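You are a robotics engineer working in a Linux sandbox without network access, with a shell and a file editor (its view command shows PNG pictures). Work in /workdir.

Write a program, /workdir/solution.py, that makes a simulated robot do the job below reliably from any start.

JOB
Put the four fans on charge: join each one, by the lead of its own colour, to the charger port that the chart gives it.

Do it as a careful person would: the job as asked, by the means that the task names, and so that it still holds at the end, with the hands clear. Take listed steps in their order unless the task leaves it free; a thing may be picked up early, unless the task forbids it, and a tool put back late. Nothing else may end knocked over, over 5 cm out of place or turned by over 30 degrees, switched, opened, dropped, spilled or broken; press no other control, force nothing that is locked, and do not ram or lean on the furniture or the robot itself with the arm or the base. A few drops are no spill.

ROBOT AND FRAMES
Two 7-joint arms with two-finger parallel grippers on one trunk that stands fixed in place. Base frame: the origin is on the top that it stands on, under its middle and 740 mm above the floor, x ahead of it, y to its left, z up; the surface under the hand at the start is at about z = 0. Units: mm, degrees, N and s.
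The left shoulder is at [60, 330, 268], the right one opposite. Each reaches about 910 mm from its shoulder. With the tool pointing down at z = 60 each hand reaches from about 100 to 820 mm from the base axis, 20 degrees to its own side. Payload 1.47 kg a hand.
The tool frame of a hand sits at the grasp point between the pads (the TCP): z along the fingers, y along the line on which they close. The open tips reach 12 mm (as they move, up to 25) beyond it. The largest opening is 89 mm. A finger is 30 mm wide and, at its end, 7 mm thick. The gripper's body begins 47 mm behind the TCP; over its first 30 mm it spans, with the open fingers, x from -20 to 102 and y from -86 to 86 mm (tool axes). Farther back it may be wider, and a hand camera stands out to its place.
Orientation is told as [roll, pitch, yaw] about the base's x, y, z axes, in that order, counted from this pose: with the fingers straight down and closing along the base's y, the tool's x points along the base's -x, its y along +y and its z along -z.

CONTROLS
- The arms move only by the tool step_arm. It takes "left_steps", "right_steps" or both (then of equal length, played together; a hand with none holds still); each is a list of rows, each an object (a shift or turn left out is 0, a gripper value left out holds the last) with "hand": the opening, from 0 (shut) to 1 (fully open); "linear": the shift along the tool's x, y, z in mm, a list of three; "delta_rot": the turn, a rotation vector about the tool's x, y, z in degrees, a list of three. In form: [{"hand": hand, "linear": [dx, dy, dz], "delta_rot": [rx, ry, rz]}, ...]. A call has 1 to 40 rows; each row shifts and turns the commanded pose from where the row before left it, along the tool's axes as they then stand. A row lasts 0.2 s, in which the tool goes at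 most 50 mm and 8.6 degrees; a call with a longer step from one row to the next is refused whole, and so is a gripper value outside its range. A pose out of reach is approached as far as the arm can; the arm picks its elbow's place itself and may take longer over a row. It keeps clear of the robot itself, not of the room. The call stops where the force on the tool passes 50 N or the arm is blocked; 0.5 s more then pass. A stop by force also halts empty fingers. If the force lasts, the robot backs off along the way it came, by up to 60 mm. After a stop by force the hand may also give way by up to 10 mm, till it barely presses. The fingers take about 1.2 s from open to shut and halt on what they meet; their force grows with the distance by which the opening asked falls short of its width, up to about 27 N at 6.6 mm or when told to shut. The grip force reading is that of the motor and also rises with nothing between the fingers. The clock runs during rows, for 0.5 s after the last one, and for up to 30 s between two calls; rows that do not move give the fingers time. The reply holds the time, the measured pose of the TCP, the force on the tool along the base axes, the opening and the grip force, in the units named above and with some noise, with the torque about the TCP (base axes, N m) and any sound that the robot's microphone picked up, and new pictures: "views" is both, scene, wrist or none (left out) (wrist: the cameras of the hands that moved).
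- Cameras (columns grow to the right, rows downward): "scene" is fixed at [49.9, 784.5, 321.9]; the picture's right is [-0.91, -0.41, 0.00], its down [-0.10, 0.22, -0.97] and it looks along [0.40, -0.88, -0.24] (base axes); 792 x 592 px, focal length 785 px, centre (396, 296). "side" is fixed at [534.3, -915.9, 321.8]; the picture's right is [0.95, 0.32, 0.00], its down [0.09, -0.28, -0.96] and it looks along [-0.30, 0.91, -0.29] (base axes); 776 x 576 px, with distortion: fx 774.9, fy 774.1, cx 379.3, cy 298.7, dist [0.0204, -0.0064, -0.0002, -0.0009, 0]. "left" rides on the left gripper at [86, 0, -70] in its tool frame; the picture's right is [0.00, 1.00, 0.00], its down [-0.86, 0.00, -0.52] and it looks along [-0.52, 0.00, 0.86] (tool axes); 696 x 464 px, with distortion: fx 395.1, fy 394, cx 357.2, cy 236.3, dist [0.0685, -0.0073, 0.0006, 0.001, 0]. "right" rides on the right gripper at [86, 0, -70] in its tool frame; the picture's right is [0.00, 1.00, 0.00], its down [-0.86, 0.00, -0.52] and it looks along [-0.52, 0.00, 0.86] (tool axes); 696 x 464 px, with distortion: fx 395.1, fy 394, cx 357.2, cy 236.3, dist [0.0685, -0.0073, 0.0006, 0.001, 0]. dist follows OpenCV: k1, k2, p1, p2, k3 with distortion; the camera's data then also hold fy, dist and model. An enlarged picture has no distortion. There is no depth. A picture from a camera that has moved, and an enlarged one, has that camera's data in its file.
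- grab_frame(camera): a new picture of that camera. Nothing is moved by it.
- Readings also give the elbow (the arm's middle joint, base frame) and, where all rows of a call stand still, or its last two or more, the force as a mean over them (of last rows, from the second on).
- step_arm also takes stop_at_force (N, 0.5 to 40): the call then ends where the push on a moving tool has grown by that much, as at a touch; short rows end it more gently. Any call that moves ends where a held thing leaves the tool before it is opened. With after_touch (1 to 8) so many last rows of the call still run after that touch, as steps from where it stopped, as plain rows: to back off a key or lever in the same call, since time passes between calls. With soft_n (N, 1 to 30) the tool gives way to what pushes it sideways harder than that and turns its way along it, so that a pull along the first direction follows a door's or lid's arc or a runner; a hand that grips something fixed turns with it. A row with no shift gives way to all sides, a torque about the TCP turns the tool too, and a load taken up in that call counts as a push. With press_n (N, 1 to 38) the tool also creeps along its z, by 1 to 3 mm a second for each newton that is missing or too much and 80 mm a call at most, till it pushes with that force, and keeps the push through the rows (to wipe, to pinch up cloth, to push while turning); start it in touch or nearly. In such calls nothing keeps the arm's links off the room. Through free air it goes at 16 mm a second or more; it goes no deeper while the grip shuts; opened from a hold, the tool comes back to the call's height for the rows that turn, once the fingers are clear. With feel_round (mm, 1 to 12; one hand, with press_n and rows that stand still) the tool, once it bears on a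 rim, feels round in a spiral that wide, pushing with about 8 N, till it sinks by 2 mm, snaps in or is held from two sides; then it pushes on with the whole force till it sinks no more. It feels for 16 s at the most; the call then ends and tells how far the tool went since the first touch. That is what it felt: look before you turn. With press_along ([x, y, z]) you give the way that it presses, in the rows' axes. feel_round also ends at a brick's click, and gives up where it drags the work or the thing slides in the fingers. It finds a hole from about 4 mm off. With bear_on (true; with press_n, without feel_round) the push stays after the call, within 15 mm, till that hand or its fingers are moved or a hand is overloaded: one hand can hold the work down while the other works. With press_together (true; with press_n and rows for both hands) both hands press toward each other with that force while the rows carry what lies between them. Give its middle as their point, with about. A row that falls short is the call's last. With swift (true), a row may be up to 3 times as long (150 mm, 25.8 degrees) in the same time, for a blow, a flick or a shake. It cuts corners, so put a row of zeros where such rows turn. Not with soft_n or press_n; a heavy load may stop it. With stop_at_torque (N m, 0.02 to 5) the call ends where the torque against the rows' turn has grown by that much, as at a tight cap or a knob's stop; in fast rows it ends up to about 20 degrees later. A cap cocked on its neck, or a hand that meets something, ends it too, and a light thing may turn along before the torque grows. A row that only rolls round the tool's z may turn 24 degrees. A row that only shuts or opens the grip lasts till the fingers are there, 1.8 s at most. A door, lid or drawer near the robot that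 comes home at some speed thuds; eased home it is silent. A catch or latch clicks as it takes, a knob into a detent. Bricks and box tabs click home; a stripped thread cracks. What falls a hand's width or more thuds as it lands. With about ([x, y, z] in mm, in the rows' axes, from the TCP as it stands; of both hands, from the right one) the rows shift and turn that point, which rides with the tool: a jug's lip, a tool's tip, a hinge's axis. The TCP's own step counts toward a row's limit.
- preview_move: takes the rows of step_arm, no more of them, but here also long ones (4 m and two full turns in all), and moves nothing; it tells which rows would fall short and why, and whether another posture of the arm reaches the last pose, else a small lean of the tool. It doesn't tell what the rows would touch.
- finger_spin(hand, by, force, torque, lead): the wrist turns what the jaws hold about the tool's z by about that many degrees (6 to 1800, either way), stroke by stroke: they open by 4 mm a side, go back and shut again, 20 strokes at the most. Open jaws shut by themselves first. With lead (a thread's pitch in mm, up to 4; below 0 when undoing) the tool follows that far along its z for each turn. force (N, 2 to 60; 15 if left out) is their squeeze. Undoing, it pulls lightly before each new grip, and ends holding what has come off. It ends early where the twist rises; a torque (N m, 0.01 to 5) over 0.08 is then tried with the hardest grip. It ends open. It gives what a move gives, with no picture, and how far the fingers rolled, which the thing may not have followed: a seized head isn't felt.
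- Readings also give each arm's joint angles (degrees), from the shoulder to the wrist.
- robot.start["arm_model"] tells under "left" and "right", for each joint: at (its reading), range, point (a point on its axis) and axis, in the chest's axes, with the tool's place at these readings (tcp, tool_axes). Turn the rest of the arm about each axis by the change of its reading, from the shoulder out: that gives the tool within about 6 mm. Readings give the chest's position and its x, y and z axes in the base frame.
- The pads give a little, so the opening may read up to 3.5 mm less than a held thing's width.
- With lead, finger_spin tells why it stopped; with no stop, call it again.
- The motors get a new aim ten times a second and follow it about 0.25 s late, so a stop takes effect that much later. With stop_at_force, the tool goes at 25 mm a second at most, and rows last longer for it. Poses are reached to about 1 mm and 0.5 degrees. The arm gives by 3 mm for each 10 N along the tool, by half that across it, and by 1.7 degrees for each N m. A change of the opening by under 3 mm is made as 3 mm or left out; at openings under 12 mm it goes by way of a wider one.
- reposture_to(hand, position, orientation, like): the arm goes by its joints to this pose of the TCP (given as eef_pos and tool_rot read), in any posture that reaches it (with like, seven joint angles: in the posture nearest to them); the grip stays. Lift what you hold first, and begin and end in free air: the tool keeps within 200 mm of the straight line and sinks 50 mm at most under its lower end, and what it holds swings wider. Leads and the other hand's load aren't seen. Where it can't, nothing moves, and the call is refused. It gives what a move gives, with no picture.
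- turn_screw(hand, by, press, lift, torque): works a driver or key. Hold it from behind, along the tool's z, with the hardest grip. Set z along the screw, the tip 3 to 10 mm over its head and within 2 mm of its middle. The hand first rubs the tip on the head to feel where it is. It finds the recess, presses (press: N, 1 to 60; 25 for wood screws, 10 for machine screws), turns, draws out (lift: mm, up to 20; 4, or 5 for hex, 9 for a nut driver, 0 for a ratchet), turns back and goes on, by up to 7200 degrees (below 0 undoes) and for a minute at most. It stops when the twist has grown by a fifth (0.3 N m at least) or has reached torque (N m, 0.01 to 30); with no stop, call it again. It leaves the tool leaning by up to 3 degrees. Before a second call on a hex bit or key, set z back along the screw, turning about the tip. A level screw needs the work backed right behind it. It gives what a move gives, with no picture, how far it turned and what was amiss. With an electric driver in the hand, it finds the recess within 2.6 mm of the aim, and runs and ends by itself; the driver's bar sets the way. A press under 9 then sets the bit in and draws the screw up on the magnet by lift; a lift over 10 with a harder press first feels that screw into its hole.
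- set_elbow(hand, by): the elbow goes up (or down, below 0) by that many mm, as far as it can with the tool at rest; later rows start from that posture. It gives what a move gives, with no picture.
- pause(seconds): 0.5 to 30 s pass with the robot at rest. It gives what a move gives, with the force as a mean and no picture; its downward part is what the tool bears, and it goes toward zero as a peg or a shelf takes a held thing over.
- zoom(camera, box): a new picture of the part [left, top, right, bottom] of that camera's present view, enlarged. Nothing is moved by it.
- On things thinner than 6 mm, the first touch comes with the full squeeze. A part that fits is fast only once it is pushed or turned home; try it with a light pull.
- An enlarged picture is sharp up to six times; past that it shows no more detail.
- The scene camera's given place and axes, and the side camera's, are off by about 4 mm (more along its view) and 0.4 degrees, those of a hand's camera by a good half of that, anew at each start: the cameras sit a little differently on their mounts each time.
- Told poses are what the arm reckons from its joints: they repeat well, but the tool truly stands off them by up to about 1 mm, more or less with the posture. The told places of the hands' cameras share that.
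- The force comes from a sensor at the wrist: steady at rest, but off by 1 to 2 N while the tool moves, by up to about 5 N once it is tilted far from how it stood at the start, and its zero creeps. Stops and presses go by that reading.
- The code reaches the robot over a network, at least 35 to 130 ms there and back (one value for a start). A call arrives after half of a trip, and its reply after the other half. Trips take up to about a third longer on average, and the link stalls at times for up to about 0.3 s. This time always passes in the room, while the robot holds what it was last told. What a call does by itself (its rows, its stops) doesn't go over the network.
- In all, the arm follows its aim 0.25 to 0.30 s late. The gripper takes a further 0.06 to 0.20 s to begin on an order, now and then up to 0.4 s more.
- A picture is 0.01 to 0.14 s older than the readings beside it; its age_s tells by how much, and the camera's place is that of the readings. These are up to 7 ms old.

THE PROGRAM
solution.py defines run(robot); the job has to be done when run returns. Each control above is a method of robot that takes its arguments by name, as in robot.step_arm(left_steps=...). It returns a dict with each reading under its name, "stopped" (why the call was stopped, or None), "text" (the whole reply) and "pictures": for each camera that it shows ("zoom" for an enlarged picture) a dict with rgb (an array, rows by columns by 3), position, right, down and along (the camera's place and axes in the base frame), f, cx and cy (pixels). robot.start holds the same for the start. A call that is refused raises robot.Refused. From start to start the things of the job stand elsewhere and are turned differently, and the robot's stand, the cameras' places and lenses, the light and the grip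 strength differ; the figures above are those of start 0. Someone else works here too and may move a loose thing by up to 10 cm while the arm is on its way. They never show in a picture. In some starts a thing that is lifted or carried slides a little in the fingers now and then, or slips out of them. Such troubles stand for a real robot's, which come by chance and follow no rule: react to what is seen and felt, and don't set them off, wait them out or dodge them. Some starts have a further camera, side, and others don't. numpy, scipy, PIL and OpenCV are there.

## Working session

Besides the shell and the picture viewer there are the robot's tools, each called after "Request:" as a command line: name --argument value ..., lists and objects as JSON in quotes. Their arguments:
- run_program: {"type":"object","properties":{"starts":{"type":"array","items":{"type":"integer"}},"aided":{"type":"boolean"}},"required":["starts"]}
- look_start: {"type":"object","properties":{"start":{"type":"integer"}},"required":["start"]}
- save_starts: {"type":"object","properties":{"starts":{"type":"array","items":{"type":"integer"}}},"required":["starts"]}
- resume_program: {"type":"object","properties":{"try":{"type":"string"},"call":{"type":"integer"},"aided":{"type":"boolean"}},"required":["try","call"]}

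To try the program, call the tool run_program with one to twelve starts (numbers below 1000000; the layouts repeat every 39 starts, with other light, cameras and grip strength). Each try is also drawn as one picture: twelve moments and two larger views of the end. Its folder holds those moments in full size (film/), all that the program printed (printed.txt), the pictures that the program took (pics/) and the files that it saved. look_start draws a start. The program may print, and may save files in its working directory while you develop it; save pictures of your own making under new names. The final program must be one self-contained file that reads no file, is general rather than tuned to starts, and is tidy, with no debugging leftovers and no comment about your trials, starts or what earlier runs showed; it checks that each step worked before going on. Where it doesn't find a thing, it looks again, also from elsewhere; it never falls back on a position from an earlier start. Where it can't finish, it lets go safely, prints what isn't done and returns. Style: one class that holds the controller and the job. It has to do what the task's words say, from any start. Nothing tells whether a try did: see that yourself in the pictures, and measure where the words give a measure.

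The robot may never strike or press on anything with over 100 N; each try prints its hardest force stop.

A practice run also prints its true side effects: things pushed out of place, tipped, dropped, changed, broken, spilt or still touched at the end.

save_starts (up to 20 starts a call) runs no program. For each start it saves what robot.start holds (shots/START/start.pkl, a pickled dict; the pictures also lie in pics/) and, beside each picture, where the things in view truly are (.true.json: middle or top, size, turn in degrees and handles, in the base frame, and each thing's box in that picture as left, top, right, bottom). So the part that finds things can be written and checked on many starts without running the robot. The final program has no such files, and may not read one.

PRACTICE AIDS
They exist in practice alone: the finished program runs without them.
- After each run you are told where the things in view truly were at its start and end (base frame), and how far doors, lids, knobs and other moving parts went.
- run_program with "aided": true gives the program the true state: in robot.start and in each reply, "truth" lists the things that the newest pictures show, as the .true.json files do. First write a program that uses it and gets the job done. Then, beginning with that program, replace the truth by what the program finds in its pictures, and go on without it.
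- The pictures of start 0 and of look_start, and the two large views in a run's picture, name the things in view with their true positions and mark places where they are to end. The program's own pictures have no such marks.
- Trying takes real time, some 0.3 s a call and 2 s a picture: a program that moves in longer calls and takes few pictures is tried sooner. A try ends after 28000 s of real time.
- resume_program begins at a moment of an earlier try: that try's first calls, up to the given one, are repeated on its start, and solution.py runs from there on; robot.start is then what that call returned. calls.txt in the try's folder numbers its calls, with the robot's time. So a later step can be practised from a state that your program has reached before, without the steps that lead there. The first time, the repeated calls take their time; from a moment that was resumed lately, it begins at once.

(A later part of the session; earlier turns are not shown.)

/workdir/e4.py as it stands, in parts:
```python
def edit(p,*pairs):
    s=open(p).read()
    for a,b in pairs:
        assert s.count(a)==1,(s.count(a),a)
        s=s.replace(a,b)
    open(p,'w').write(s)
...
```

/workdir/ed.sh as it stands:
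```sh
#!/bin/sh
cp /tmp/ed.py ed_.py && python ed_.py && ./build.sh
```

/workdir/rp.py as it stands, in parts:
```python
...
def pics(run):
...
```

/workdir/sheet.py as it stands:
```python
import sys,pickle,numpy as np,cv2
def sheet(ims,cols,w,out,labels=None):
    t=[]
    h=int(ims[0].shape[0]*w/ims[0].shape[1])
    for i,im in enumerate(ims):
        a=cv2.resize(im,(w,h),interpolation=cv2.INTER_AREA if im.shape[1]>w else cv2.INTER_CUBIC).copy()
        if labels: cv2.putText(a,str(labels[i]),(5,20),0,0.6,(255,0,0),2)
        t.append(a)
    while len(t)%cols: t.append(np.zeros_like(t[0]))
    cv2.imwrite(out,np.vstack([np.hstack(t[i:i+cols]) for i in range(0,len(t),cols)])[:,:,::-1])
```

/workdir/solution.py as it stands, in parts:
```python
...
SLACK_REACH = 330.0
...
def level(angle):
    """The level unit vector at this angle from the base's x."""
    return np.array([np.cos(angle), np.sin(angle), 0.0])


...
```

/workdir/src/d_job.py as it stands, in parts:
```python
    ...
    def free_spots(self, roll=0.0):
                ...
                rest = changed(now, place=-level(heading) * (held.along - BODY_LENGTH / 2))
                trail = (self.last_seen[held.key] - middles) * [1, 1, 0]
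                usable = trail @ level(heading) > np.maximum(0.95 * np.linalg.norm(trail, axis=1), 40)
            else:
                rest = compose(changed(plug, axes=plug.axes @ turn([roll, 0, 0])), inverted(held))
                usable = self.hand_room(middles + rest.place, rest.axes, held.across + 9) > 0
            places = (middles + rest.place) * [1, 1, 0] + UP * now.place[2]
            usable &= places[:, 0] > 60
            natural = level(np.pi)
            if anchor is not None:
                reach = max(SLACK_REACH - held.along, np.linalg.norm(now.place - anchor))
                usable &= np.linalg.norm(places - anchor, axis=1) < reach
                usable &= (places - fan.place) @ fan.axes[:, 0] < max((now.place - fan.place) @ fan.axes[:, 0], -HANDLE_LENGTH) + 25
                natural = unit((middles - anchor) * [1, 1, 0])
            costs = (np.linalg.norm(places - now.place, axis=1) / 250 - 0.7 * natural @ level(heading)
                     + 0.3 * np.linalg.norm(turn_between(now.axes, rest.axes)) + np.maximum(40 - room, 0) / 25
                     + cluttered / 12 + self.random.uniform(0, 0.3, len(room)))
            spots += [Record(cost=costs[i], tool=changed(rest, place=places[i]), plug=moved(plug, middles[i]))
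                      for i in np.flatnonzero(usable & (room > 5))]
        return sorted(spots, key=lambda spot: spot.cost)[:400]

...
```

View /workdir/v/o.png

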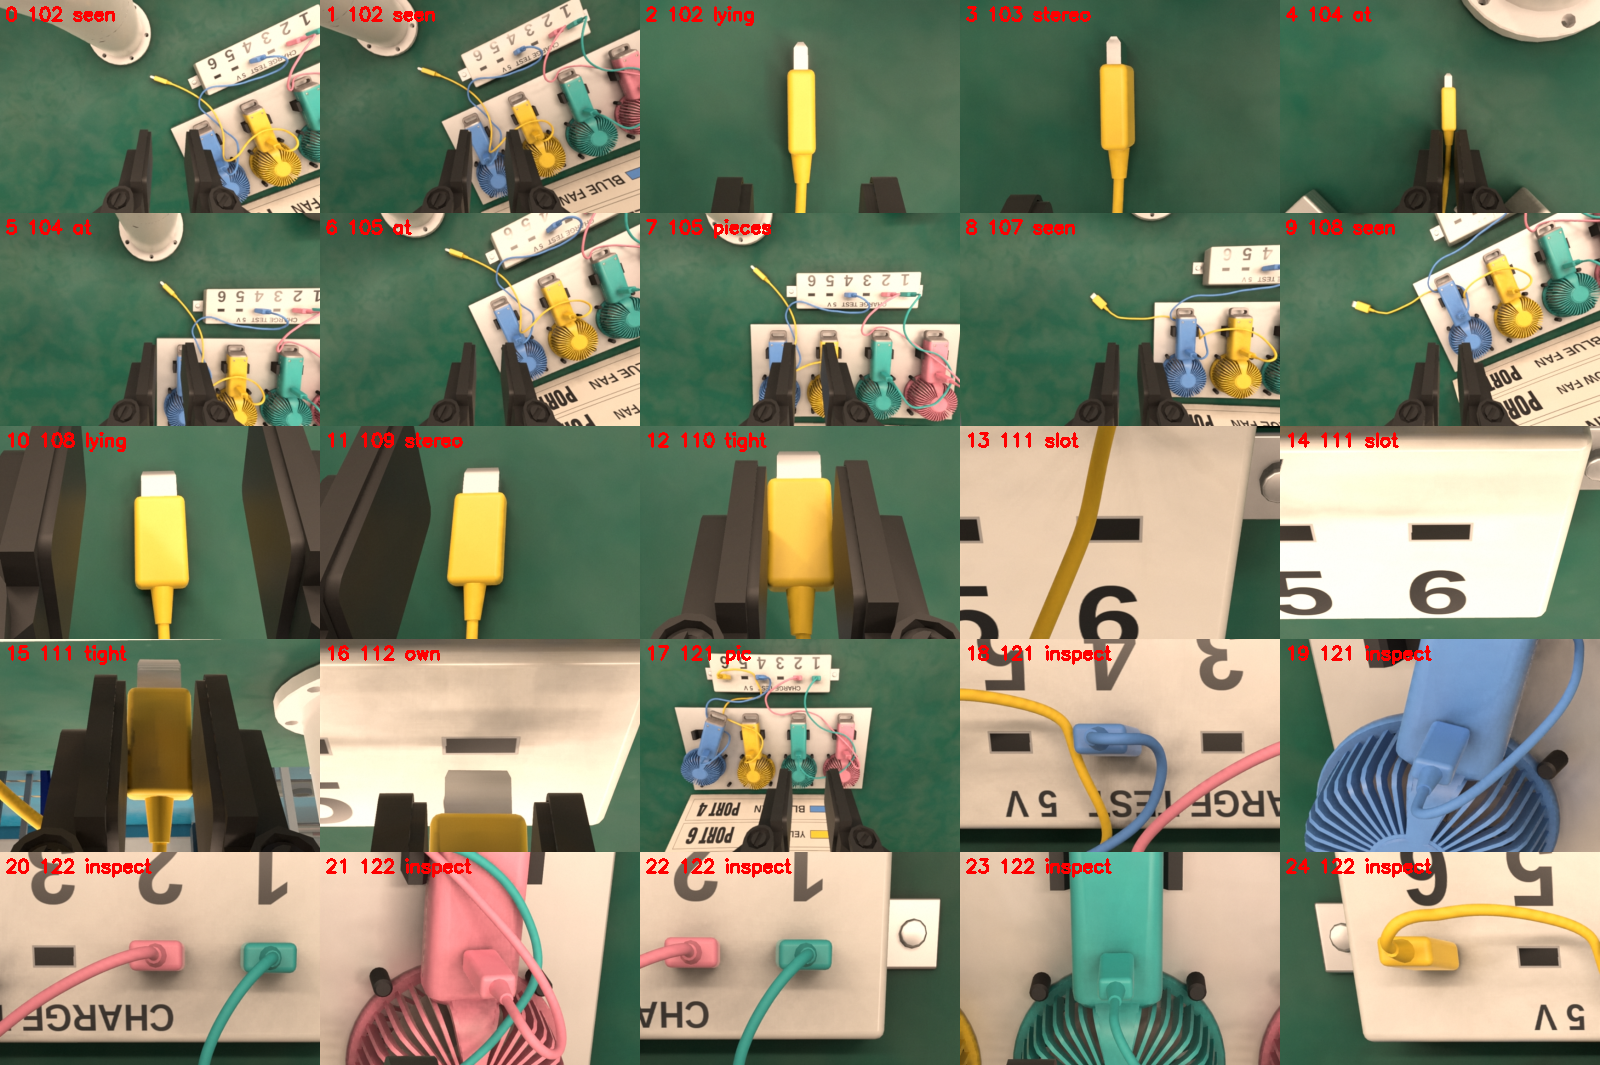

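```bash
cd /workdir; python - <<'E'
import rp,cv2
from sheet import sheet
P=[p for p in rp.pics('033_start200') if p.key==('yellow','large')]
A=[p for p in rp.pics('033_start200') if p.key==('yellow','small')]
g=lambda p:cv2.imread(p.file)[:,:,::-1]
sheet([g(A[0])[60:400,200:696],g(P[1])[20:360,200:696],g(P[9])[20:360,200:696],g(P[17])[0:340,80:576]],2,800,'v/o.png',['before ys','before yl','before pick','end'])
E
```

```text
(no output)
```

View /workdir/v/o.png

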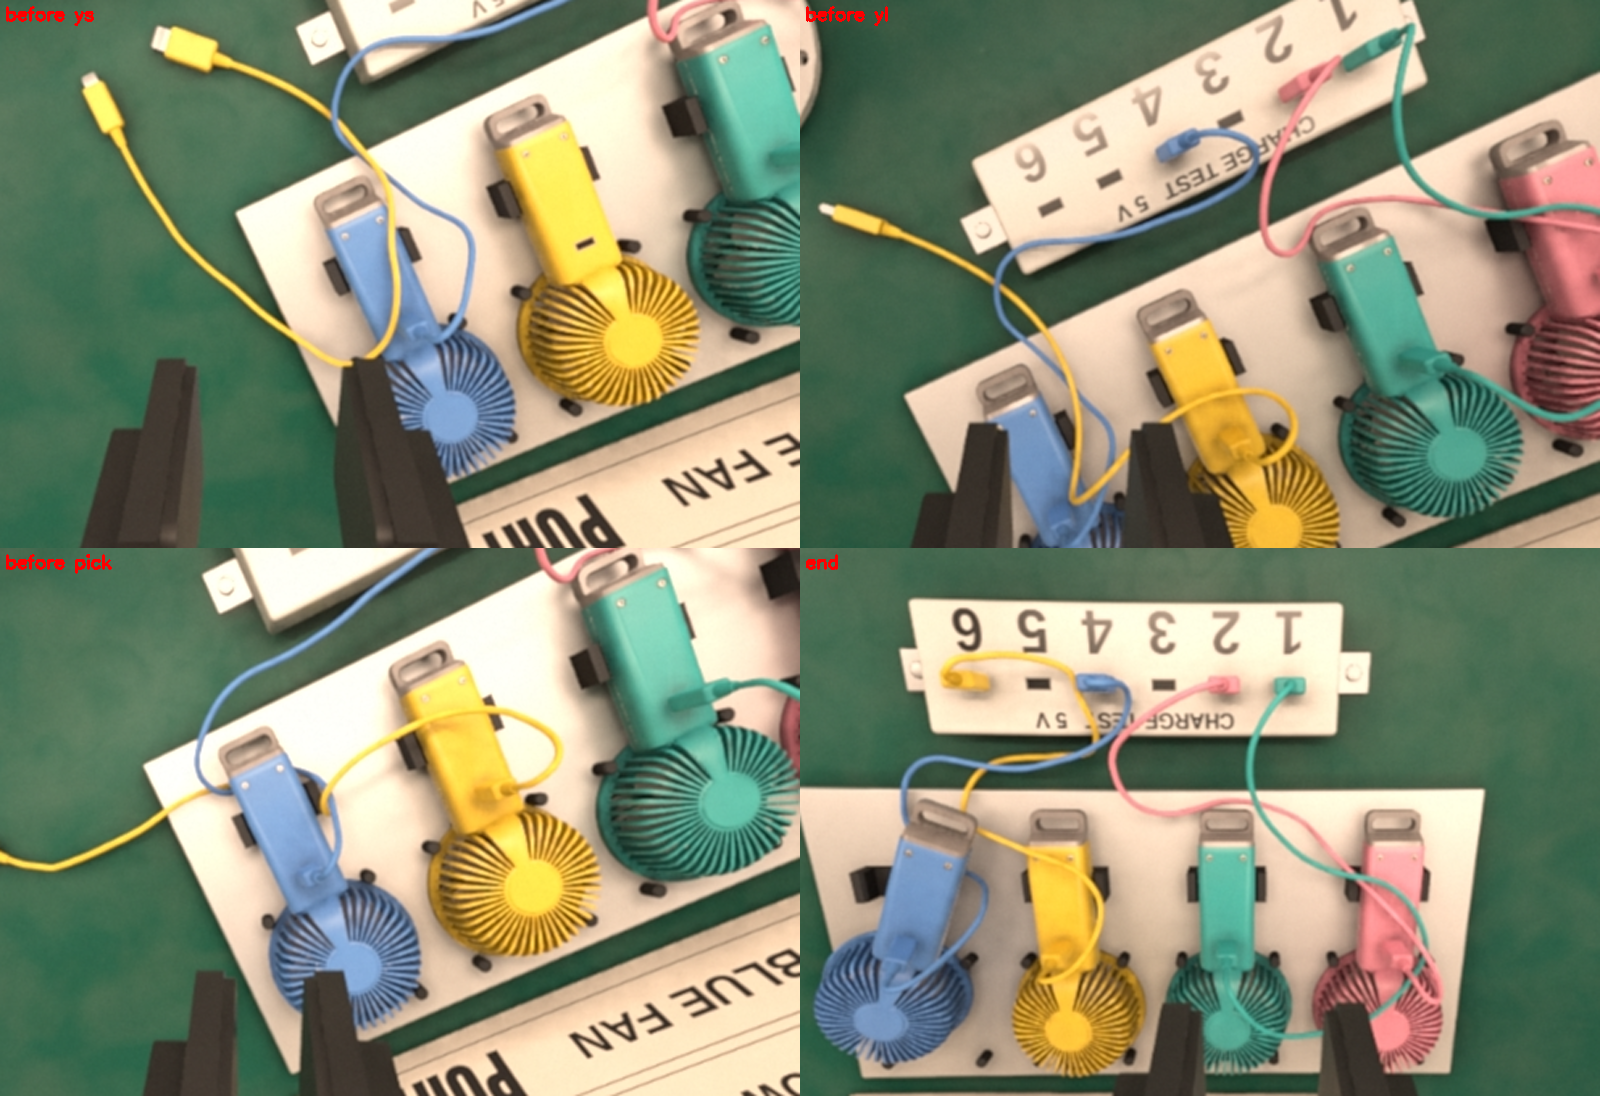

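```bash
cd /workdir; sed -i '/# DEBUG FORCE/d' src/d_job.py; cat > /tmp/ed.py <<'E'
from e4 import *
edit(D,("""            natural = level(np.pi)
            if anchor is not None:
                reach = max(SLACK_REACH - held.along, np.linalg.norm(now.place - anchor))
                usable &= np.linalg.norm(places - anchor, axis=1) < reach
""","""            natural, stretch = level(np.pi), 0.0
            if anchor is not None:
                stretch = np.linalg.norm(places - anchor, axis=1) + held.along
                usable &= stretch < max(SLACK_REACH, np.linalg.norm(now.place - anchor) + held.along)
"""),
("""                     + cluttered / 12 + self.random.uniform(0, 0.3, len(room)))""",
"""                     + cluttered / 12 + np.maximum(stretch - 0.8 * SLACK_REACH, 0) / 35
                     + self.random.uniform(0, 0.3, len(room)))"""))
E
./ed.sh; grep -c FORCE solution.py; grep -n "DEBUG FORCE" solution.py; python -c "import solution"; rm -rf src_v9; cp -r src src_v9
```

```text
7
```

Request:
run_program --starts '[30,31,32,33,34,35,36,37,38,328]'

```text
start 30: the program ran to its end; ended at 906 s after 680 calls; force stops 0; side effects: none; picture: runs/034_start30/film.png
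truly, at the start (base frame, mm): pink charging lead middle [274.0, 352.0, 2.0]; large pink plug middle [165.0, 322.0, 5.0], turned -93.0 degrees; small pink plug middle [164.0, 274.0, 5.0], turned -93.0 degrees; teal charging lead middle [482.0, 316.0, 2.0]; large teal plug middle [364.0, 360.0, 5.0], turned -112.0 degrees; small teal plug middle [347.0, 315.0, 5.0], turned -112.0 degrees; yellow charging lead middle [345.0, -230.0, 2.0]; large yellow plug middle [258.0, -129.0, 5.0], turned -129.0 degrees; small yellow plug middle [229.0, -167.0, 5.0], turned -129.0 degrees; blue charging lead middle [482.0, -406.0, 2.0]; large blue plug middle [363.0, -349.0, 5.0], turned -105.0 degrees; small blue plug middle [351.0, -396.0, 5.0], turned -105.0 degrees; pink hand fan middle [442.0, 209.0, 31.0], turned -90.0 degrees; blue hand fan middle [442.0, -109.0, 31.0], turned -90.0 degrees; yellow hand fan middle [442.0, -3.0, 31.0], turned -90.0 degrees; teal hand fan middle [442.0, 103.0, 31.0], turned -90.0 degrees
truly, at the end (base frame, mm): pink charging lead middle [374.0, 89.0, 64.0]; large pink plug middle [272.0, 104.0, 45.0], turned 90.0 degrees; small pink plug middle [431.0, 208.0, 58.0], turned 89.0 degrees; teal charging lead middle [392.0, 153.0, 68.0]; large teal plug middle [272.0, 140.0, 45.0], turned -90.0 degrees; small teal plug middle [431.0, 103.0, 58.0], turned 90.0 degrees; yellow charging lead middle [380.0, -75.0, 70.0]; large yellow plug middle [272.0, -40.0, 45.0], turned -90.0 degrees; small yellow plug middle [431.0, -3.0, 58.0], turned -91.0 degrees; blue charging lead middle [315.0, -36.0, 64.0]; large blue plug middle [272.0, 32.0, 45.0], turned -91.0 degrees; small blue plug middle [431.0, -109.0, 58.0], turned 90.0 degrees
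All four fans are on charge.
[]

start 31: the program ran to its end; ended at 1074 s after 813 calls; force stops 0; side effects: none; picture: runs/034_start31/film.png
truly, at the start (base frame, mm): pink charging lead middle [362.0, 521.0, 2.0]; large pink plug middle [231.0, 499.0, 5.0], turned -70.0 degrees; small pink plug middle [249.0, 454.0, 5.0], turned -70.0 degrees; teal charging lead middle [326.0, 417.0, 2.0]; large teal plug middle [201.0, 373.0, 5.0], turned -60.0 degrees; small teal plug middle [226.0, 332.0, 5.0], turned -60.0 degrees; yellow charging lead middle [387.0, -206.0, 3.0]; large yellow plug middle [264.0, -149.0, 5.0], turned -82.0 degrees; small yellow plug middle [272.0, -196.0, 5.0], turned -82.0 degrees; blue charging lead middle [340.0, -253.0, 2.0]; large blue plug middle [208.0, -238.0, 5.0], turned -86.0 degrees; small blue plug middle [213.0, -286.0, 5.0], turned -86.0 degrees; blue hand fan middle [442.0, -109.0, 31.0], turned -90.0 degrees; yellow hand fan middle [442.0, -3.0, 31.0], turned -90.0 degrees; pink hand fan middle [442.0, 209.0, 31.0], turned -90.0 degrees; teal hand fan middle [442.0, 103.0, 31.0], turned -90.0 degrees
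truly, at the end (base frame, mm): pink charging lead middle [381.0, 102.0, 63.0]; large pink plug middle [272.0, 104.0, 45.0], turned 91.0 degrees; small pink plug middle [431.0, 208.0, 58.0], turned 91.0 degrees; teal charging lead middle [378.0, 171.0, 64.0]; large teal plug middle [273.0, 139.0, 46.0], turned 90.0 degrees; small teal plug middle [431.0, 104.0, 58.0], turned -89.0 degrees; yellow charging lead middle [345.0, 44.0, 49.0]; large yellow plug middle [272.0, -40.0, 45.0], turned 90.0 degrees; small yellow plug middle [430.0, -3.0, 58.0], turned 90.0 degrees; blue charging lead middle [381.0, 9.0, 68.0]; large blue plug middle [273.0, 32.0, 45.0], turned 90.0 degrees; small blue plug middle [430.0, -110.0, 58.0], turned -90.0 degrees
All four fans are on charge.
[]

start 32: the program ran to its end; ended at 1154 s after 805 calls; force stops 0; side effects: none; picture: runs/034_start32/film.png
truly, at the start (base frame, mm): pink charging lead middle [475.0, 385.0, 2.0]; large pink plug middle [349.0, 424.0, 5.0], turned -97.0 degrees; small pink plug middle [344.0, 376.0, 5.0], turned -97.0 degrees; teal charging lead middle [297.0, 320.0, 2.0]; large teal plug middle [195.0, 392.0, 5.0], turned -128.0 degrees; small teal plug middle [166.0, 353.0, 5.0], turned -128.0 degrees; yellow charging lead middle [398.0, -196.0, 2.0]; large yellow plug middle [265.0, -182.0, 5.0], turned -53.0 degrees; small yellow plug middle [295.0, -219.0, 5.0], turned -53.0 degrees; blue charging lead middle [513.0, -301.0, 2.0]; large blue plug middle [382.0, -322.0, 5.0], turned -70.0 degrees; small blue plug middle [400.0, -367.0, 5.0], turned -70.0 degrees; blue hand fan middle [442.0, -109.0, 31.0], turned -90.0 degrees; pink hand fan middle [442.0, 209.0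, 31.0], turned -90.0 degrees; yellow hand fan middle [442.0, -3.0, 31.0], turned -90.0 degrees; port chart middle [663.0, 18.0, 133.0], turned -91.0 degrees
truly, at the end (base frame, mm): pink charging lead middle [381.0, 99.0, 62.0]; large pink plug middle [272.0, 104.0, 46.0], turned 90.0 degrees; small pink plug middle [431.0, 209.0, 58.0], turned 91.0 degrees; teal charging lead middle [381.0, 194.0, 67.0]; large teal plug middle [271.0, 140.0, 45.0], turned -90.0 degrees; small teal plug middle [431.0, 104.0, 58.0], turned -90.0 degrees; yellow charging lead middle [340.0, 50.0, 58.0]; large yellow plug middle [272.0, -40.0, 45.0], turned 89.0 degrees; small yellow plug middle [431.0, -3.0, 58.0], turned 89.0 degrees; blue charging lead middle [370.0, -32.0, 78.0]; large blue plug middle [272.0, 33.0, 45.0], turned -91.0 degrees; small blue plug middle [431.0, -109.0, 58.0], turned 89.0 degrees
All four fans are on charge.
[('ys', ['a lead kept lying on its socket'])]

start 33: the program ran to its end; ended at 1073 s after 748 calls; force stops 0; side effects: none; picture: runs/034_start33/film.png
truly, at the start (base frame, mm): pink charging lead middle [453.0, 333.0, 2.0]; large pink plug middle [331.0, 385.0, 5.0], turned -103.0 degrees; small pink plug middle [322.0, 338.0, 5.0], turned -103.0 degrees; teal charging lead middle [381.0, 204.0, 2.0]; large teal plug middle [266.0, 249.0, 5.0], turned -116.0 degrees; small teal plug middle [246.0, 205.0, 5.0], turned -116.0 degrees; yellow charging lead middle [242.0, -151.0, 21.0]; large yellow plug middle [124.0, -200.0, 5.0], turned -56.0 degrees; small yellow plug middle [152.0, -239.0, 5.0], turned -56.0 degrees; blue charging lead middle [334.0, -375.0, 2.0]; large blue plug middle [232.0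, -290.0, 5.0], turned -119.0 degrees; small blue plug middle [210.0, -332.0, 5.0], turned -119.0 degrees; pink hand fan middle [442.0, 109.0, 31.0], turned -90.0 degrees; teal hand fan middle [442.0, 3.0, 31.0], turned -90.0 degrees; blue hand fan middle [442.0, -209.0, 31.0], turned -90.0 degrees; yellow hand fan middle [442.0, -103.0, 31.0], turned -90.0 degrees
truly, at the end (base frame, mm): pink charging lead middle [331.0, 85.0, 55.0]; large pink plug middle [272.0, 4.0, 45.0], turned -90.0 degrees; small pink plug middle [431.0, 109.0, 58.0], turned 90.0 degrees; teal charging lead middle [341.0, 31.0, 48.0]; large teal plug middle [272.0, 40.0, 45.0], turned 90.0 degrees; small teal plug middle [431.0, 3.0, 58.0], turned 89.0 degrees; yellow charging lead middle [332.0, -46.0, 58.0]; large yellow plug middle [272.0, -139.0, 45.0], turned 90.0 degrees; small yellow plug middle [431.0, -104.0, 58.0], turned -89.0 degrees; blue charging lead middle [363.0, -100.0, 63.0]; large blue plug middle [272.0, -68.0, 46.0], turned -90.0 degrees; small blue plug middle [431.0, -209.0, 58.0], turned 90.0 degrees
All four fans are on charge.
[('bs', ['it did not lie where it had been seen'])]

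start 34: the program ran to its end; ended at 1150 s after 828 calls; force stops 0; side effects: none; picture: runs/034_start34/film.png
truly, at the start (base frame, mm): pink charging lead middle [294.0, 126.0, 2.0]; large pink plug middle [163.0, 142.0, 5.0], turned -86.0 degrees; small pink plug middle [167.0, 94.0, 5.0], turned -86.0 degrees; teal charging lead middle [400.0, 119.0, 3.0]; large teal plug middle [275.0, 128.0, 5.0], turned -96.0 degrees; small teal plug middle [270.0, 81.0, 5.0], turned -96.0 degrees; yellow charging lead middle [296.0, -371.0, 2.0]; large yellow plug middle [177.0, -304.0, 5.0], turned -88.0 degrees; small yellow plug middle [179.0, -352.0, 5.0], turned -88.0 degrees; blue charging lead middle [228.0, -521.0, 2.0]; large blue plug middle [136.0, -426.0, 5.0], turned -126.0 degrees; small blue plug middle [109.0, -465.0, 5.0], turned -126.0 degrees; pink hand fan middle [442.0, 9.0, 31.0], turned -90.0 degrees; teal hand fan middle [442.0, -97.0, 31.0], turned -90.0 degrees; port chart middle [661.0, -134.0, 133.0], turned -89.0 degrees; yellow hand fan middle [442.0, -203.0, 31.0], turned -90.0 degrees
truly, at the end (base frame, mm): pink charging lead middle [351.0, 14.0, 51.0]; large pink plug middle [273.0, -96.0, 45.0], turned -91.0 degrees; small pink plug middle [432.0, 10.0, 58.0], turned -90.0 degrees; teal charging lead middle [388.0, -59.0, 70.0]; large teal plug middle [272.0, -60.0, 45.0], turned 90.0 degrees; small teal plug middle [431.0, -97.0, 58.0], turned -90.0 degrees; yellow charging lead middle [337.0, -235.0, 57.0]; large yellow plug middle [272.0, -240.0, 45.0], turned 90.0 degrees; small yellow plug middle [430.0, -204.0, 58.0], turned 92.0 degrees; blue charging lead middle [303.0, -222.0, 59.0];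 large blue plug middle [272.0, -168.0, 45.0], turned 89.0 degrees; small blue plug middle [430.0, -309.0, 58.0], turned 90.0 degrees; blue hand fan middle [440.0, -309.0, 31.0], turned -90.0 degrees
All four fans are on charge.
[]

start 35: the program ran to its end; ended at 927 s after 689 calls; force stops 0; side effects: none; picture: runs/034_start35/film.png
truly, at the start (base frame, mm): pink charging lead middle [500.0, 375.0, 2.0]; large pink plug middle [368.0, 383.0, 5.0], turned -83.0 degrees; small pink plug middle [374.0, 336.0, 5.0], turned -83.0 degrees; teal charging lead middle [348.0, 257.0, 2.0]; large teal plug middle [221.0, 222.0, 5.0], turned -64.0 degrees; small teal plug middle [243.0, 179.0, 5.0], turned -64.0 degrees; yellow charging lead middle [277.0, -204.0, 2.0]; large yellow plug middle [158.0, -151.0, 5.0], turned -66.0 degrees; small yellow plug middle [179.0, -194.0, 5.0], turned -65.0 degrees; blue charging lead middle [438.0, -380.0, 2.0]; large blue plug middle [306.0, -369.0, 5.0], turned -84.0 degrees; small blue plug middle [312.0, -417.0, 5.0], turned -84.0 degrees; blue hand fan middle [442.0, -159.0, 31.0], turned -90.0 degrees; yellow hand fan middle [442.0, -53.0, 31.0], turned -90.0 degrees; pink hand fan middle [442.0, 159.0, 31.0], turned -90.0 degrees; teal hand fan middle [442.0, 53.0, 31.0], turned -90.0 degrees
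truly, at the end (base frame, mm): pink charging lead middle [378.0, 124.0, 76.0]; large pink plug middle [271.0, 54.0, 45.0], turned -90.0 degrees; small pink plug middle [431.0, 158.0, 58.0], turned 90.0 degrees; teal charging lead middle [397.0, 89.0, 64.0]; large teal plug middle [273.0, 90.0, 45.0], turned 90.0 degrees; small teal plug middle [431.0, 53.0, 58.0], turned -90.0 degrees; yellow charging lead middle [335.0, -70.0, 49.0]; large yellow plug middle [272.0, -90.0, 45.0], turned 90.0 degrees; small yellow plug middle [431.0, -53.0, 58.0], turned 90.0 degrees; blue charging lead middle [344.0, -39.0, 68.0]; large blue plug middle [272.0, -18.0, 45.0], turned -90.0 degrees; small blue plug middle [431.0, -159.0, 58.0], turned 89.0 degrees
All four fans are on charge.
[]

start 36: the program ran to its end; ended at 1150 s after 822 calls; force stops 0; side effects: none; picture: runs/034_start36/film.png
truly, at the start (base frame, mm): pink charging lead middle [423.0, 390.0, 2.0]; large pink plug middle [294.0, 360.0, 5.0], turned -66.0 degrees; small pink plug middle [315.0, 316.0, 5.0], turned -66.0 degrees; teal charging lead middle [408.0, 200.0, 2.0]; large teal plug middle [295.0, 241.0, 5.0], turned -118.0 degrees; small teal plug middle [273.0, 198.0, 5.0], turned -118.0 degrees; yellow charging lead middle [406.0, -398.0, 2.0]; large yellow plug middle [303.0, -328.0, 5.0], turned -128.0 degrees; small yellow plug middle [275.0, -367.0, 5.0], turned -128.0 degrees; blue charging lead middle [475.0, -487.0, 2.0]; large blue plug middle [358.0, -424.0, 5.0], turned -108.0 degrees; small blue plug middle [345.0, -470.0, 5.0], turned -108.0 degrees; pink hand fan middle [442.0, 109.0, 31.0], turned -90.0 degrees; blue hand fan middle [442.0,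 -209.0, 31.0], turned -90.0 degrees; teal hand fan middle [442.0, 3.0, 31.0], turned -90.0 degrees; yellow hand fan middle [442.0, -103.0, 31.0], turned -90.0 degrees
truly, at the end (base frame, mm): pink charging lead middle [353.0, 115.0, 53.0]; large pink plug middle [271.0, 4.0, 46.0], turned -91.0 degrees; small pink plug middle [431.0, 110.0, 58.0], turned -90.0 degrees; teal charging lead middle [384.0, 37.0, 51.0]; large teal plug middle [272.0, 40.0, 45.0], turned 90.0 degrees; small teal plug middle [431.0, 4.0, 58.0], turned -90.0 degrees; yellow charging lead middle [350.0, -96.0, 53.0]; large yellow plug middle [272.0, -140.0, 45.0], turned 89.0 degrees; small yellow plug middle [431.0, -103.0, 58.0], turned -90.0 degrees; blue charging lead middle [369.0, -134.0, 78.0]; large blue plug middle [272.0, -68.0, 45.0], turned -90.0 degrees; small blue plug middle [431.0, -210.0, 58.0], turned 89.0 degrees
All four fans are on charge.
[('ts', ['a lead kept lying on its socket'])]

start 37: the program ran to its end; ended at 1249 s after 841 calls; force stops 0; side effects: none; picture: runs/034_start37/film.png
truly, at the start (base frame, mm): pink charging lead middle [251.0, 455.0, 2.0]; large pink plug middle [120.0, 474.0, 5.0], turned -88.0 degrees; small pink plug middle [123.0, 426.0, 5.0], turned -88.0 degrees; teal charging lead middle [268.0, 276.0, 2.0]; large teal plug middle [155.0, 285.0, 5.0], turned -111.0 degrees; small teal plug middle [139.0, 240.0, 5.0], turned -111.0 degrees; yellow charging lead middle [357.0, -188.0, 2.0]; large yellow plug middle [235.0, -141.0, 5.0], turned -61.0 degrees; small yellow plug middle [260.0, -182.0, 5.0], turned -61.0 degrees; blue charging lead middle [334.0, -327.0, 2.0]; large blue plug middle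 [203.0, -306.0, 5.0], turned -89.0 degrees; small blue plug middle [206.0, -354.0, 5.0], turned -89.0 degrees; blue hand fan middle [442.0, -109.0, 31.0], turned -90.0 degrees; yellow hand fan middle [442.0, -3.0, 31.0], turned -90.0 degrees; pink hand fan middle [442.0, 209.0, 31.0], turned -90.0 degrees; port chart middle [661.0, 39.0, 133.0], turned -90.0 degrees
truly, at the end (base frame, mm): pink charging lead middle [380.0, 93.0, 59.0]; large pink plug middle [272.0, 104.0, 46.0], turned 90.0 degrees; small pink plug middle [431.0, 209.0, 58.0], turned 91.0 degrees; teal charging lead middle [334.0, 88.0, 64.0]; large teal plug middle [271.0, 140.0, 45.0], turned 90.0 degrees; small teal plug middle [431.0, 103.0, 58.0], turned 90.0 degrees; yellow charging lead middle [377.0, -34.0, 51.0]; large yellow plug middle [273.0, -40.0, 45.0], turned 90.0 degrees; small yellow plug middle [431.0, -4.0, 58.0], turned -90.0 degrees; blue charging lead middle [373.0, -30.0, 63.0]; large blue plug middle [273.0, 32.0, 45.0], turned 90.0 degrees; small blue plug middle [431.0, -110.0, 58.0], turned -90.0 degrees
All four fans are on charge.
[('ys', ['a lead kept lying on its socket', 'the fingers did not close on it'])]

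start 38: the program ran to its end; ended at 1034 s after 768 calls; force stops 0; side effects: none; picture: runs/034_start38/film.png
truly, at the start (base frame, mm): pink charging lead middle [305.0, 360.0, 2.0]; large pink plug middle [173.0, 355.0, 5.0], turned -78.0 degrees; small pink plug middle [184.0, 308.0, 5.0], turned -78.0 degrees; teal charging lead middle [502.0, 354.0, 2.0]; large teal plug middle [369.0, 356.0, 5.0], turned -81.0 degrees; small teal plug middle [378.0, 309.0, 5.0], turned -80.0 degrees; yellow charging lead middle [384.0, -274.0, 2.0]; large yellow plug middle [266.0, -213.0, 5.0], turned -107.0 degrees; small yellow plug middle [254.0, -259.0, 5.0], turned -107.0 degrees; blue charging lead middle [299.0, -225.0, 4.0]; large blue plug middle [169.0, -238.0, 5.0], turned -69.0 degrees; small blue plug middle [187.0, -282.0, 5.0], turned -69.0 degrees; blue hand fan middle [442.0, -109.0, 31.0], turned -90.0 degrees; yellow hand fan middle [442.0, -3.0, 31.0], turned -90.0 degrees; teal hand fan middle [442.0, 103.0, 31.0], turned -90.0 degrees; port chart middle [671.0, 50.0, 133.0], turned -90.0 degrees
truly, at the end (base frame, mm): pink charging lead middle [351.0, 214.0, 51.0]; large pink plug middle [272.0, 104.0, 46.0], turned -90.0 degrees; small pink plug middle [431.0, 209.0, 58.0], turned -90.0 degrees; teal charging lead middle [388.0, 112.0, 55.0]; large teal plug middle [272.0, 140.0, 45.0], turned 91.0 degrees; small teal plug middle [431.0, 103.0, 59.0], turned 90.0 degrees; yellow charging lead middle [398.0, -74.0, 63.0]; large yellow plug middle [271.0, -40.0, 46.0], turned 90.0 degrees; small yellow plug middle [431.0, -4.0, 58.0], turned -90.0 degrees; blue charging lead middle [364.0, -29.0, 55.0]; large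 blue plug middle [273.0, 32.0, 45.0], turned 90.0 degrees; small blue plug middle [430.0, -110.0, 58.0], turned -90.0 degrees
All four fans are on charge.
[]

start 328: the program ran to its end; ended at 2085 s after 1271 calls; force stops 0; side effects: none; picture: runs/034_start328/film.png
truly, at the start (base frame, mm): pink charging lead middle [327.0, 310.0, 2.0]; large pink plug middle [224.0, 393.0, 5.0], turned -118.0 degrees; small pink plug middle [202.0, 350.0, 5.0], turned -118.0 degrees; teal charging lead middle [275.0, 216.0, 2.0]; large teal plug middle [171.0, 283.0, 5.0], turned -128.0 degrees; small teal plug middle [142.0, 244.0, 5.0], turned -128.0 degrees; yellow charging lead middle [92.0, -207.0, 2.0]; large yellow plug middle [-38.0, -182.0, 5.0], turned -55.0 degrees; small yellow plug middle [-9.0, -221.0, 5.0], turned -55.0 degrees; blue charging lead middle [347.0, -484.0, 2.0]; large blue plug middle [237.0, -410.0, 5.0], turned -113.0 degrees; small blue plug middle [219.0, -455.0, 5.0], turned -113.0 degrees; port chart middle [515.0, -28.0, 133.0], turned -91.0 degrees; teal hand fan middle [292.0, 3.0, 31.0], turned -90.0 degrees; pink hand fan middle [292.0, 109.0, 31.0], turned -90.0 degrees; yellow hand fan middle [292.0, -103.0, 31.0], turned -90.0 degrees
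truly, at the end (base frame, mm): pink charging lead middle [239.0, -3.0, 57.0]; large pink plug middle [122.0, 4.0, 45.0], turned 91.0 degrees; small pink plug middle [281.0, 109.0, 58.0], turned 93.0 degrees; teal charging lead middle [165.0, 20.0, 63.0]; large teal plug middle [122.0, 40.0, 45.0], turned 90.0 degrees; small teal plug middle [281.0, 4.0, 58.0], turned 92.0 degrees; yellow charging lead middle [180.0, -166.0, 67.0]; large yellow plug middle [121.0, -140.0, 47.0], turned 91.0 degrees; small yellow plug middle [281.0, -104.0, 58.0], turned -93.0 degrees; blue charging lead middle [180.0, -161.0, 59.0]; large blue plug middle [122.0, -68.0, 46.0], turned 90.0 degrees; small blue plug middle [281.0, -210.0, 58.0], turned 91.0 degrees; blue hand fan middle [291.0, -210.0, 31.0], turned -90.0 degrees
All four fans are on charge.
[('yl', ['no hand can take it where it lies', 'no hand can take it where it lies', 'no hand can take it where it lies', 'no hand can take it where it lies', 'no hand can take it where it lies', 'it was not found'])]
```

```bash
cd /workdir; ls; wc -l solution.py; grep -n "DEBUG" solution.py | wc -l; grep -n "DEBUG" solution.py
```

```text
a_.py
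build.sh
cal1.py
cal2.py
cl.py
dv.py
e1.py
e2.py
e3.py
e4.py
ed.sh
ed_.py
exp.sh
exp1.py
exp2.py
exp3.py
exp4.py
exp5.py
exp6.py
fake.py
fx.py
keep.pkl
kin.py
kl.sh
lg.sh
lib.py
lv.py
m1.py
m10.py
m11.py
m12.py
m13.py
m14.py
m15.py
m16.py
m17.py
m18.py
m19.py
m2.py
m20.py
m21.py
m22.py
m23.py
m24.py
m25.py
m26.py
m27.py
m28.py
m29.py
m3.py
m30.py
m31.py
m4.py
m40.py
m41.py
m42.py
m43.py
m44.py
m45.py
m5.py
m50.py
m51.py
m52.py
m53.py
m54.py
m55.py
m56.py
m57.py
m58.py
m6.py
m60.py
m61.py
m62.py
m63.py
m64.py
m7.py
m8.py
m9.py
ms.py
old_sol.py
p1.py
p10.py
p2.py
p3.py
p4.py
p5.py
p6.py
p7.py
p8.py
p9.py
pics
pk.py
ps.py
rp.py
runs
sd.py
sh.py
sheet.py
shots
sm.py
solution.py
src
src_v1
src_v2
src_v3
src_v4
src_v5
src_v6
src_v7
src_v8
src_v9
start0
t1.py
t2.py
t3.py
t_base.py
t_via.py
t_via2.py
t_via3.py
t_via4.py
t_via5.py
tights.pkl
tl.py
v
2088 solution.py
69
464:        fits[-1].contrast = contrast.max()  # DEBUG
710:    plug.raw = np.degrees(np.arcsin(fit.axes[2, :2])), middle[2] - resting  # DEBUG
764:        best.all = np.array([f.support for f in fits])  # DEBUG
944:import time, sys  # DEBUG
945:def log(*things):  # DEBUG
946:    np.set_printoptions(precision=2, suppress=True, linewidth=200)  # DEBUG
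947:    with open("log.txt", "a") as file:  # DEBUG
948:        print(*[round(float(t), 2) if isinstance(t, (float, np.floating)) else t for t in things], file=file)  # DEBUG
958:        self.calls = 0  # DEBUG
959:        self.truth = {}  # DEBUG
989:        self.calls += 1  # DEBUG
990:        if self.state["time"] > 2600: raise KeyboardInterrupt  # DEBUG
991:        heard = [line for line in self.state["text"].split("\n") if "heard" in line]  # DEBUG
992:        if heard or self.state["stopped"]: log("      #", self.calls, control, heard, str(self.state["stopped"])[:150])  # DEBUG
996:            log("   LOST", self.pose(held.hand).place, self.opening(held.hand))  # DEBUG
1038:            log("   short", poses[-1].place, self.pose(hand).place - poses[-1].place, self.state["text"][:300].replace("\n", " "))  # DEBUG
1073:        self.calls += 1  # DEBUG
1074:        log("      pic", self.calls, hand, "cam", camera.place.round(3).tolist(), camera.axes.round(6).tolist())  # DEBUG
1090:        reply = self.robot.zoom(camera=hand, box=box); self.truth = {t["name"]: t for t in (reply.get("truth") or [])}  # DEBUG
1091:        return self.taken(hand, reply["pictures"]["zoom"])  # DEBUG
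1227:                log("   refused", hand, tcp[-1].round(), np.degrees(joints).round(), str(sys.exc_info()[1])[:200])  # DEBUG
1229:            log("      at", self.calls, hand, self.state["time"], tcp[-1].round(), np.degrees(joints).round(), np.abs(np.degrees(self.joints(hand) - joints)).max().round(), self.force(hand))  # DEBUG
1231:                log("   astray", self.distance(hand, poses[-1]), self.state["text"][:300].replace("\n", " "))  # DEBUG
1258:                log("   round", np.degrees(via).round())  # DEBUG
1309:                log("mount", hand, lens.place, np.degrees(turn_between(np.eye(3), lens.axes)), self.gains[hand])  # DEBUG
1326:            log("survey", x, y, self.ports and self.ports[0].place, {c: (f.place, np.degrees(heading_of(f.axes[:, 0])).round(1)) for c, f in found.items()})  # DEBUG
1347:            log("chart", chart)  # DEBUG
1386:            for plug in plugs: log("   seen", plug.colour, plug.kind, plug.flat, plug.place, np.degrees(heading_of(plug.axes[:, 0])), plug.all)  # DEBUG
1417:        log("   pieces", len(points), end, [(body_middle(p).round(), round(p.along), round(np.degrees(heading_of(p.axes[:, 0])))) for p in pieces])  # DEBUG
1468:                log("   plan", option.hand, np.degrees(option.grip.tilt), option.cost, np.degrees(option.pick).round(), for_socket and np.degrees(option.seat).round())  # DEBUG
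1494:        log("   lying", seen.flat, seen.support, seen.place)  # DEBUG
1497:            t = self.truth.get(f"{seen.kind} {seen.colour} plug")  # DEBUG
1498:            log("   stereo", *seen.raw, t and (90 - t["tilt"], t["centre"][2]))  # DEBUG
1499:        log("   close", seen.kind, seen.flat, seen.place, np.degrees(heading_of(seen.axes[:, 0])), np.degrees(seen.axes[2, 0]), seen.support)  # DEBUG
1527:        log("   touch", miss, self.force(hand))  # DEBUG
1542:            log("   shut", self.pose(hand).place - grasp.place, self.force(hand), self.opening(hand))  # DEBUG
1544:            self.picture(hand)  # DEBUG
1559:        t = self.truth.get(f"{guess.kind} {guess.colour} plug")  # DEBUG
1560:        log("   tight", compose(inverted(guess), fit).place, fit.support, t and (compose(inverted(compose(self.pose(hand), fit)), Record(place=np.array(t["centre"]), axes=np.eye(3))).place, t["tilt"]))  # DEBUG
1634:        log("   spots", roll, np.array([spot.hardship for spot in rated]))  # DEBUG
1652:        log("   carried", self.pose(hand).place)  # DEBUG
1665:            log("   lay", spot.plug.place, np.degrees(heading_of(spot.plug.axes[:, 0])), spot.tool.place, spot.plug.flat, held.flat)  # DEBUG
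1668:            log("   laid", self.pose(hand).place - spot.tool.place, self.force(hand))  # DEBUG
1711:            log("   slot", slot and (slot.place, np.degrees(heading_of(slot.axes[:, 0])).round(1), slot.contrast.round(2), slot.support.round(2)), covered)  # DEBUG
1719:        log("   socket", found.place, crossed and not clear)  # DEBUG
1745:        log("   sweep", run, touched, height, self.pose(hand).place - skim.place, self.force(hand))  # DEBUG
1755:                log("   stir stopped", shift, self.pose(hand).place - skim.place)  # DEBUG
1764:        log("      own", leads_on(view, slot), socket.kind == "small" and own_lead_on(view, slot))  # DEBUG
1783:                log("   aside", aside)  # DEBUG
1805:        log("      feed", depth, self.pose(hand).place - self.aim.place, self.force(hand) - unloaded, "SNAP" * self.heard("snap"))  # DEBUG
1832:            log("   pressed", regrip, home, self.pose(hand).place[2] - lowest, self.pose(hand).place - jam.tool.place)  # DEBUG
1844:        self.aim = self.over(socket, 0)  # DEBUG
1848:        log("   push", offset, self.pose(hand).place - self.aim.place)  # DEBUG
1864:        log("   pushed", offset, snapped, met, met - height_at(PROBING_FORCE), max(pushes), heights[-1], self.pose(hand).place - self.aim.place, left)  # DEBUG
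1879:                log("   depth", found, self.depth_error)  # DEBUG
1883:        self.picture(hand)  # DEBUG
1923:        self.aim = jam.tool  # DEBUG
1973:            log("   awkward", why)  # DEBUG
1987:                    log("   inspect", key, slot_shows(view, self.sockets[key]))  # DEBUG
2012:                log("   crossing", place, found)  # DEBUG
2029:        log("ways", ways, covered)  # DEBUG
2036:        log("order", order)  # DEBUG
2042:            log("==", key, self.calls, self.state["time"], time.process_time())  # DEBUG
2047:                log("SETBACK", key, why)  # DEBUG
2048:                if not isinstance(why, Setback): import traceback; traceback.print_exc(file=sys.stdout)  # DEBUG
2069:            import traceback; traceback.print_exc(file=sys.stdout)  # DEBUG
2073:        except KeyboardInterrupt:  # DEBUG
2074:            return print("TIMEOUT", [(c[0] + k[0], (c, k) in self.seated, [w[:18] for w in r]) for (c, k), r in setbacks.items() if len(r) > 1 or (c, k) not in self.seated])  # DEBUG
2084:        print([(c[0] + k[0], r[:-1]) for (c, k), r in setbacks.items() if len(r) > 1])  # DEBUG
```

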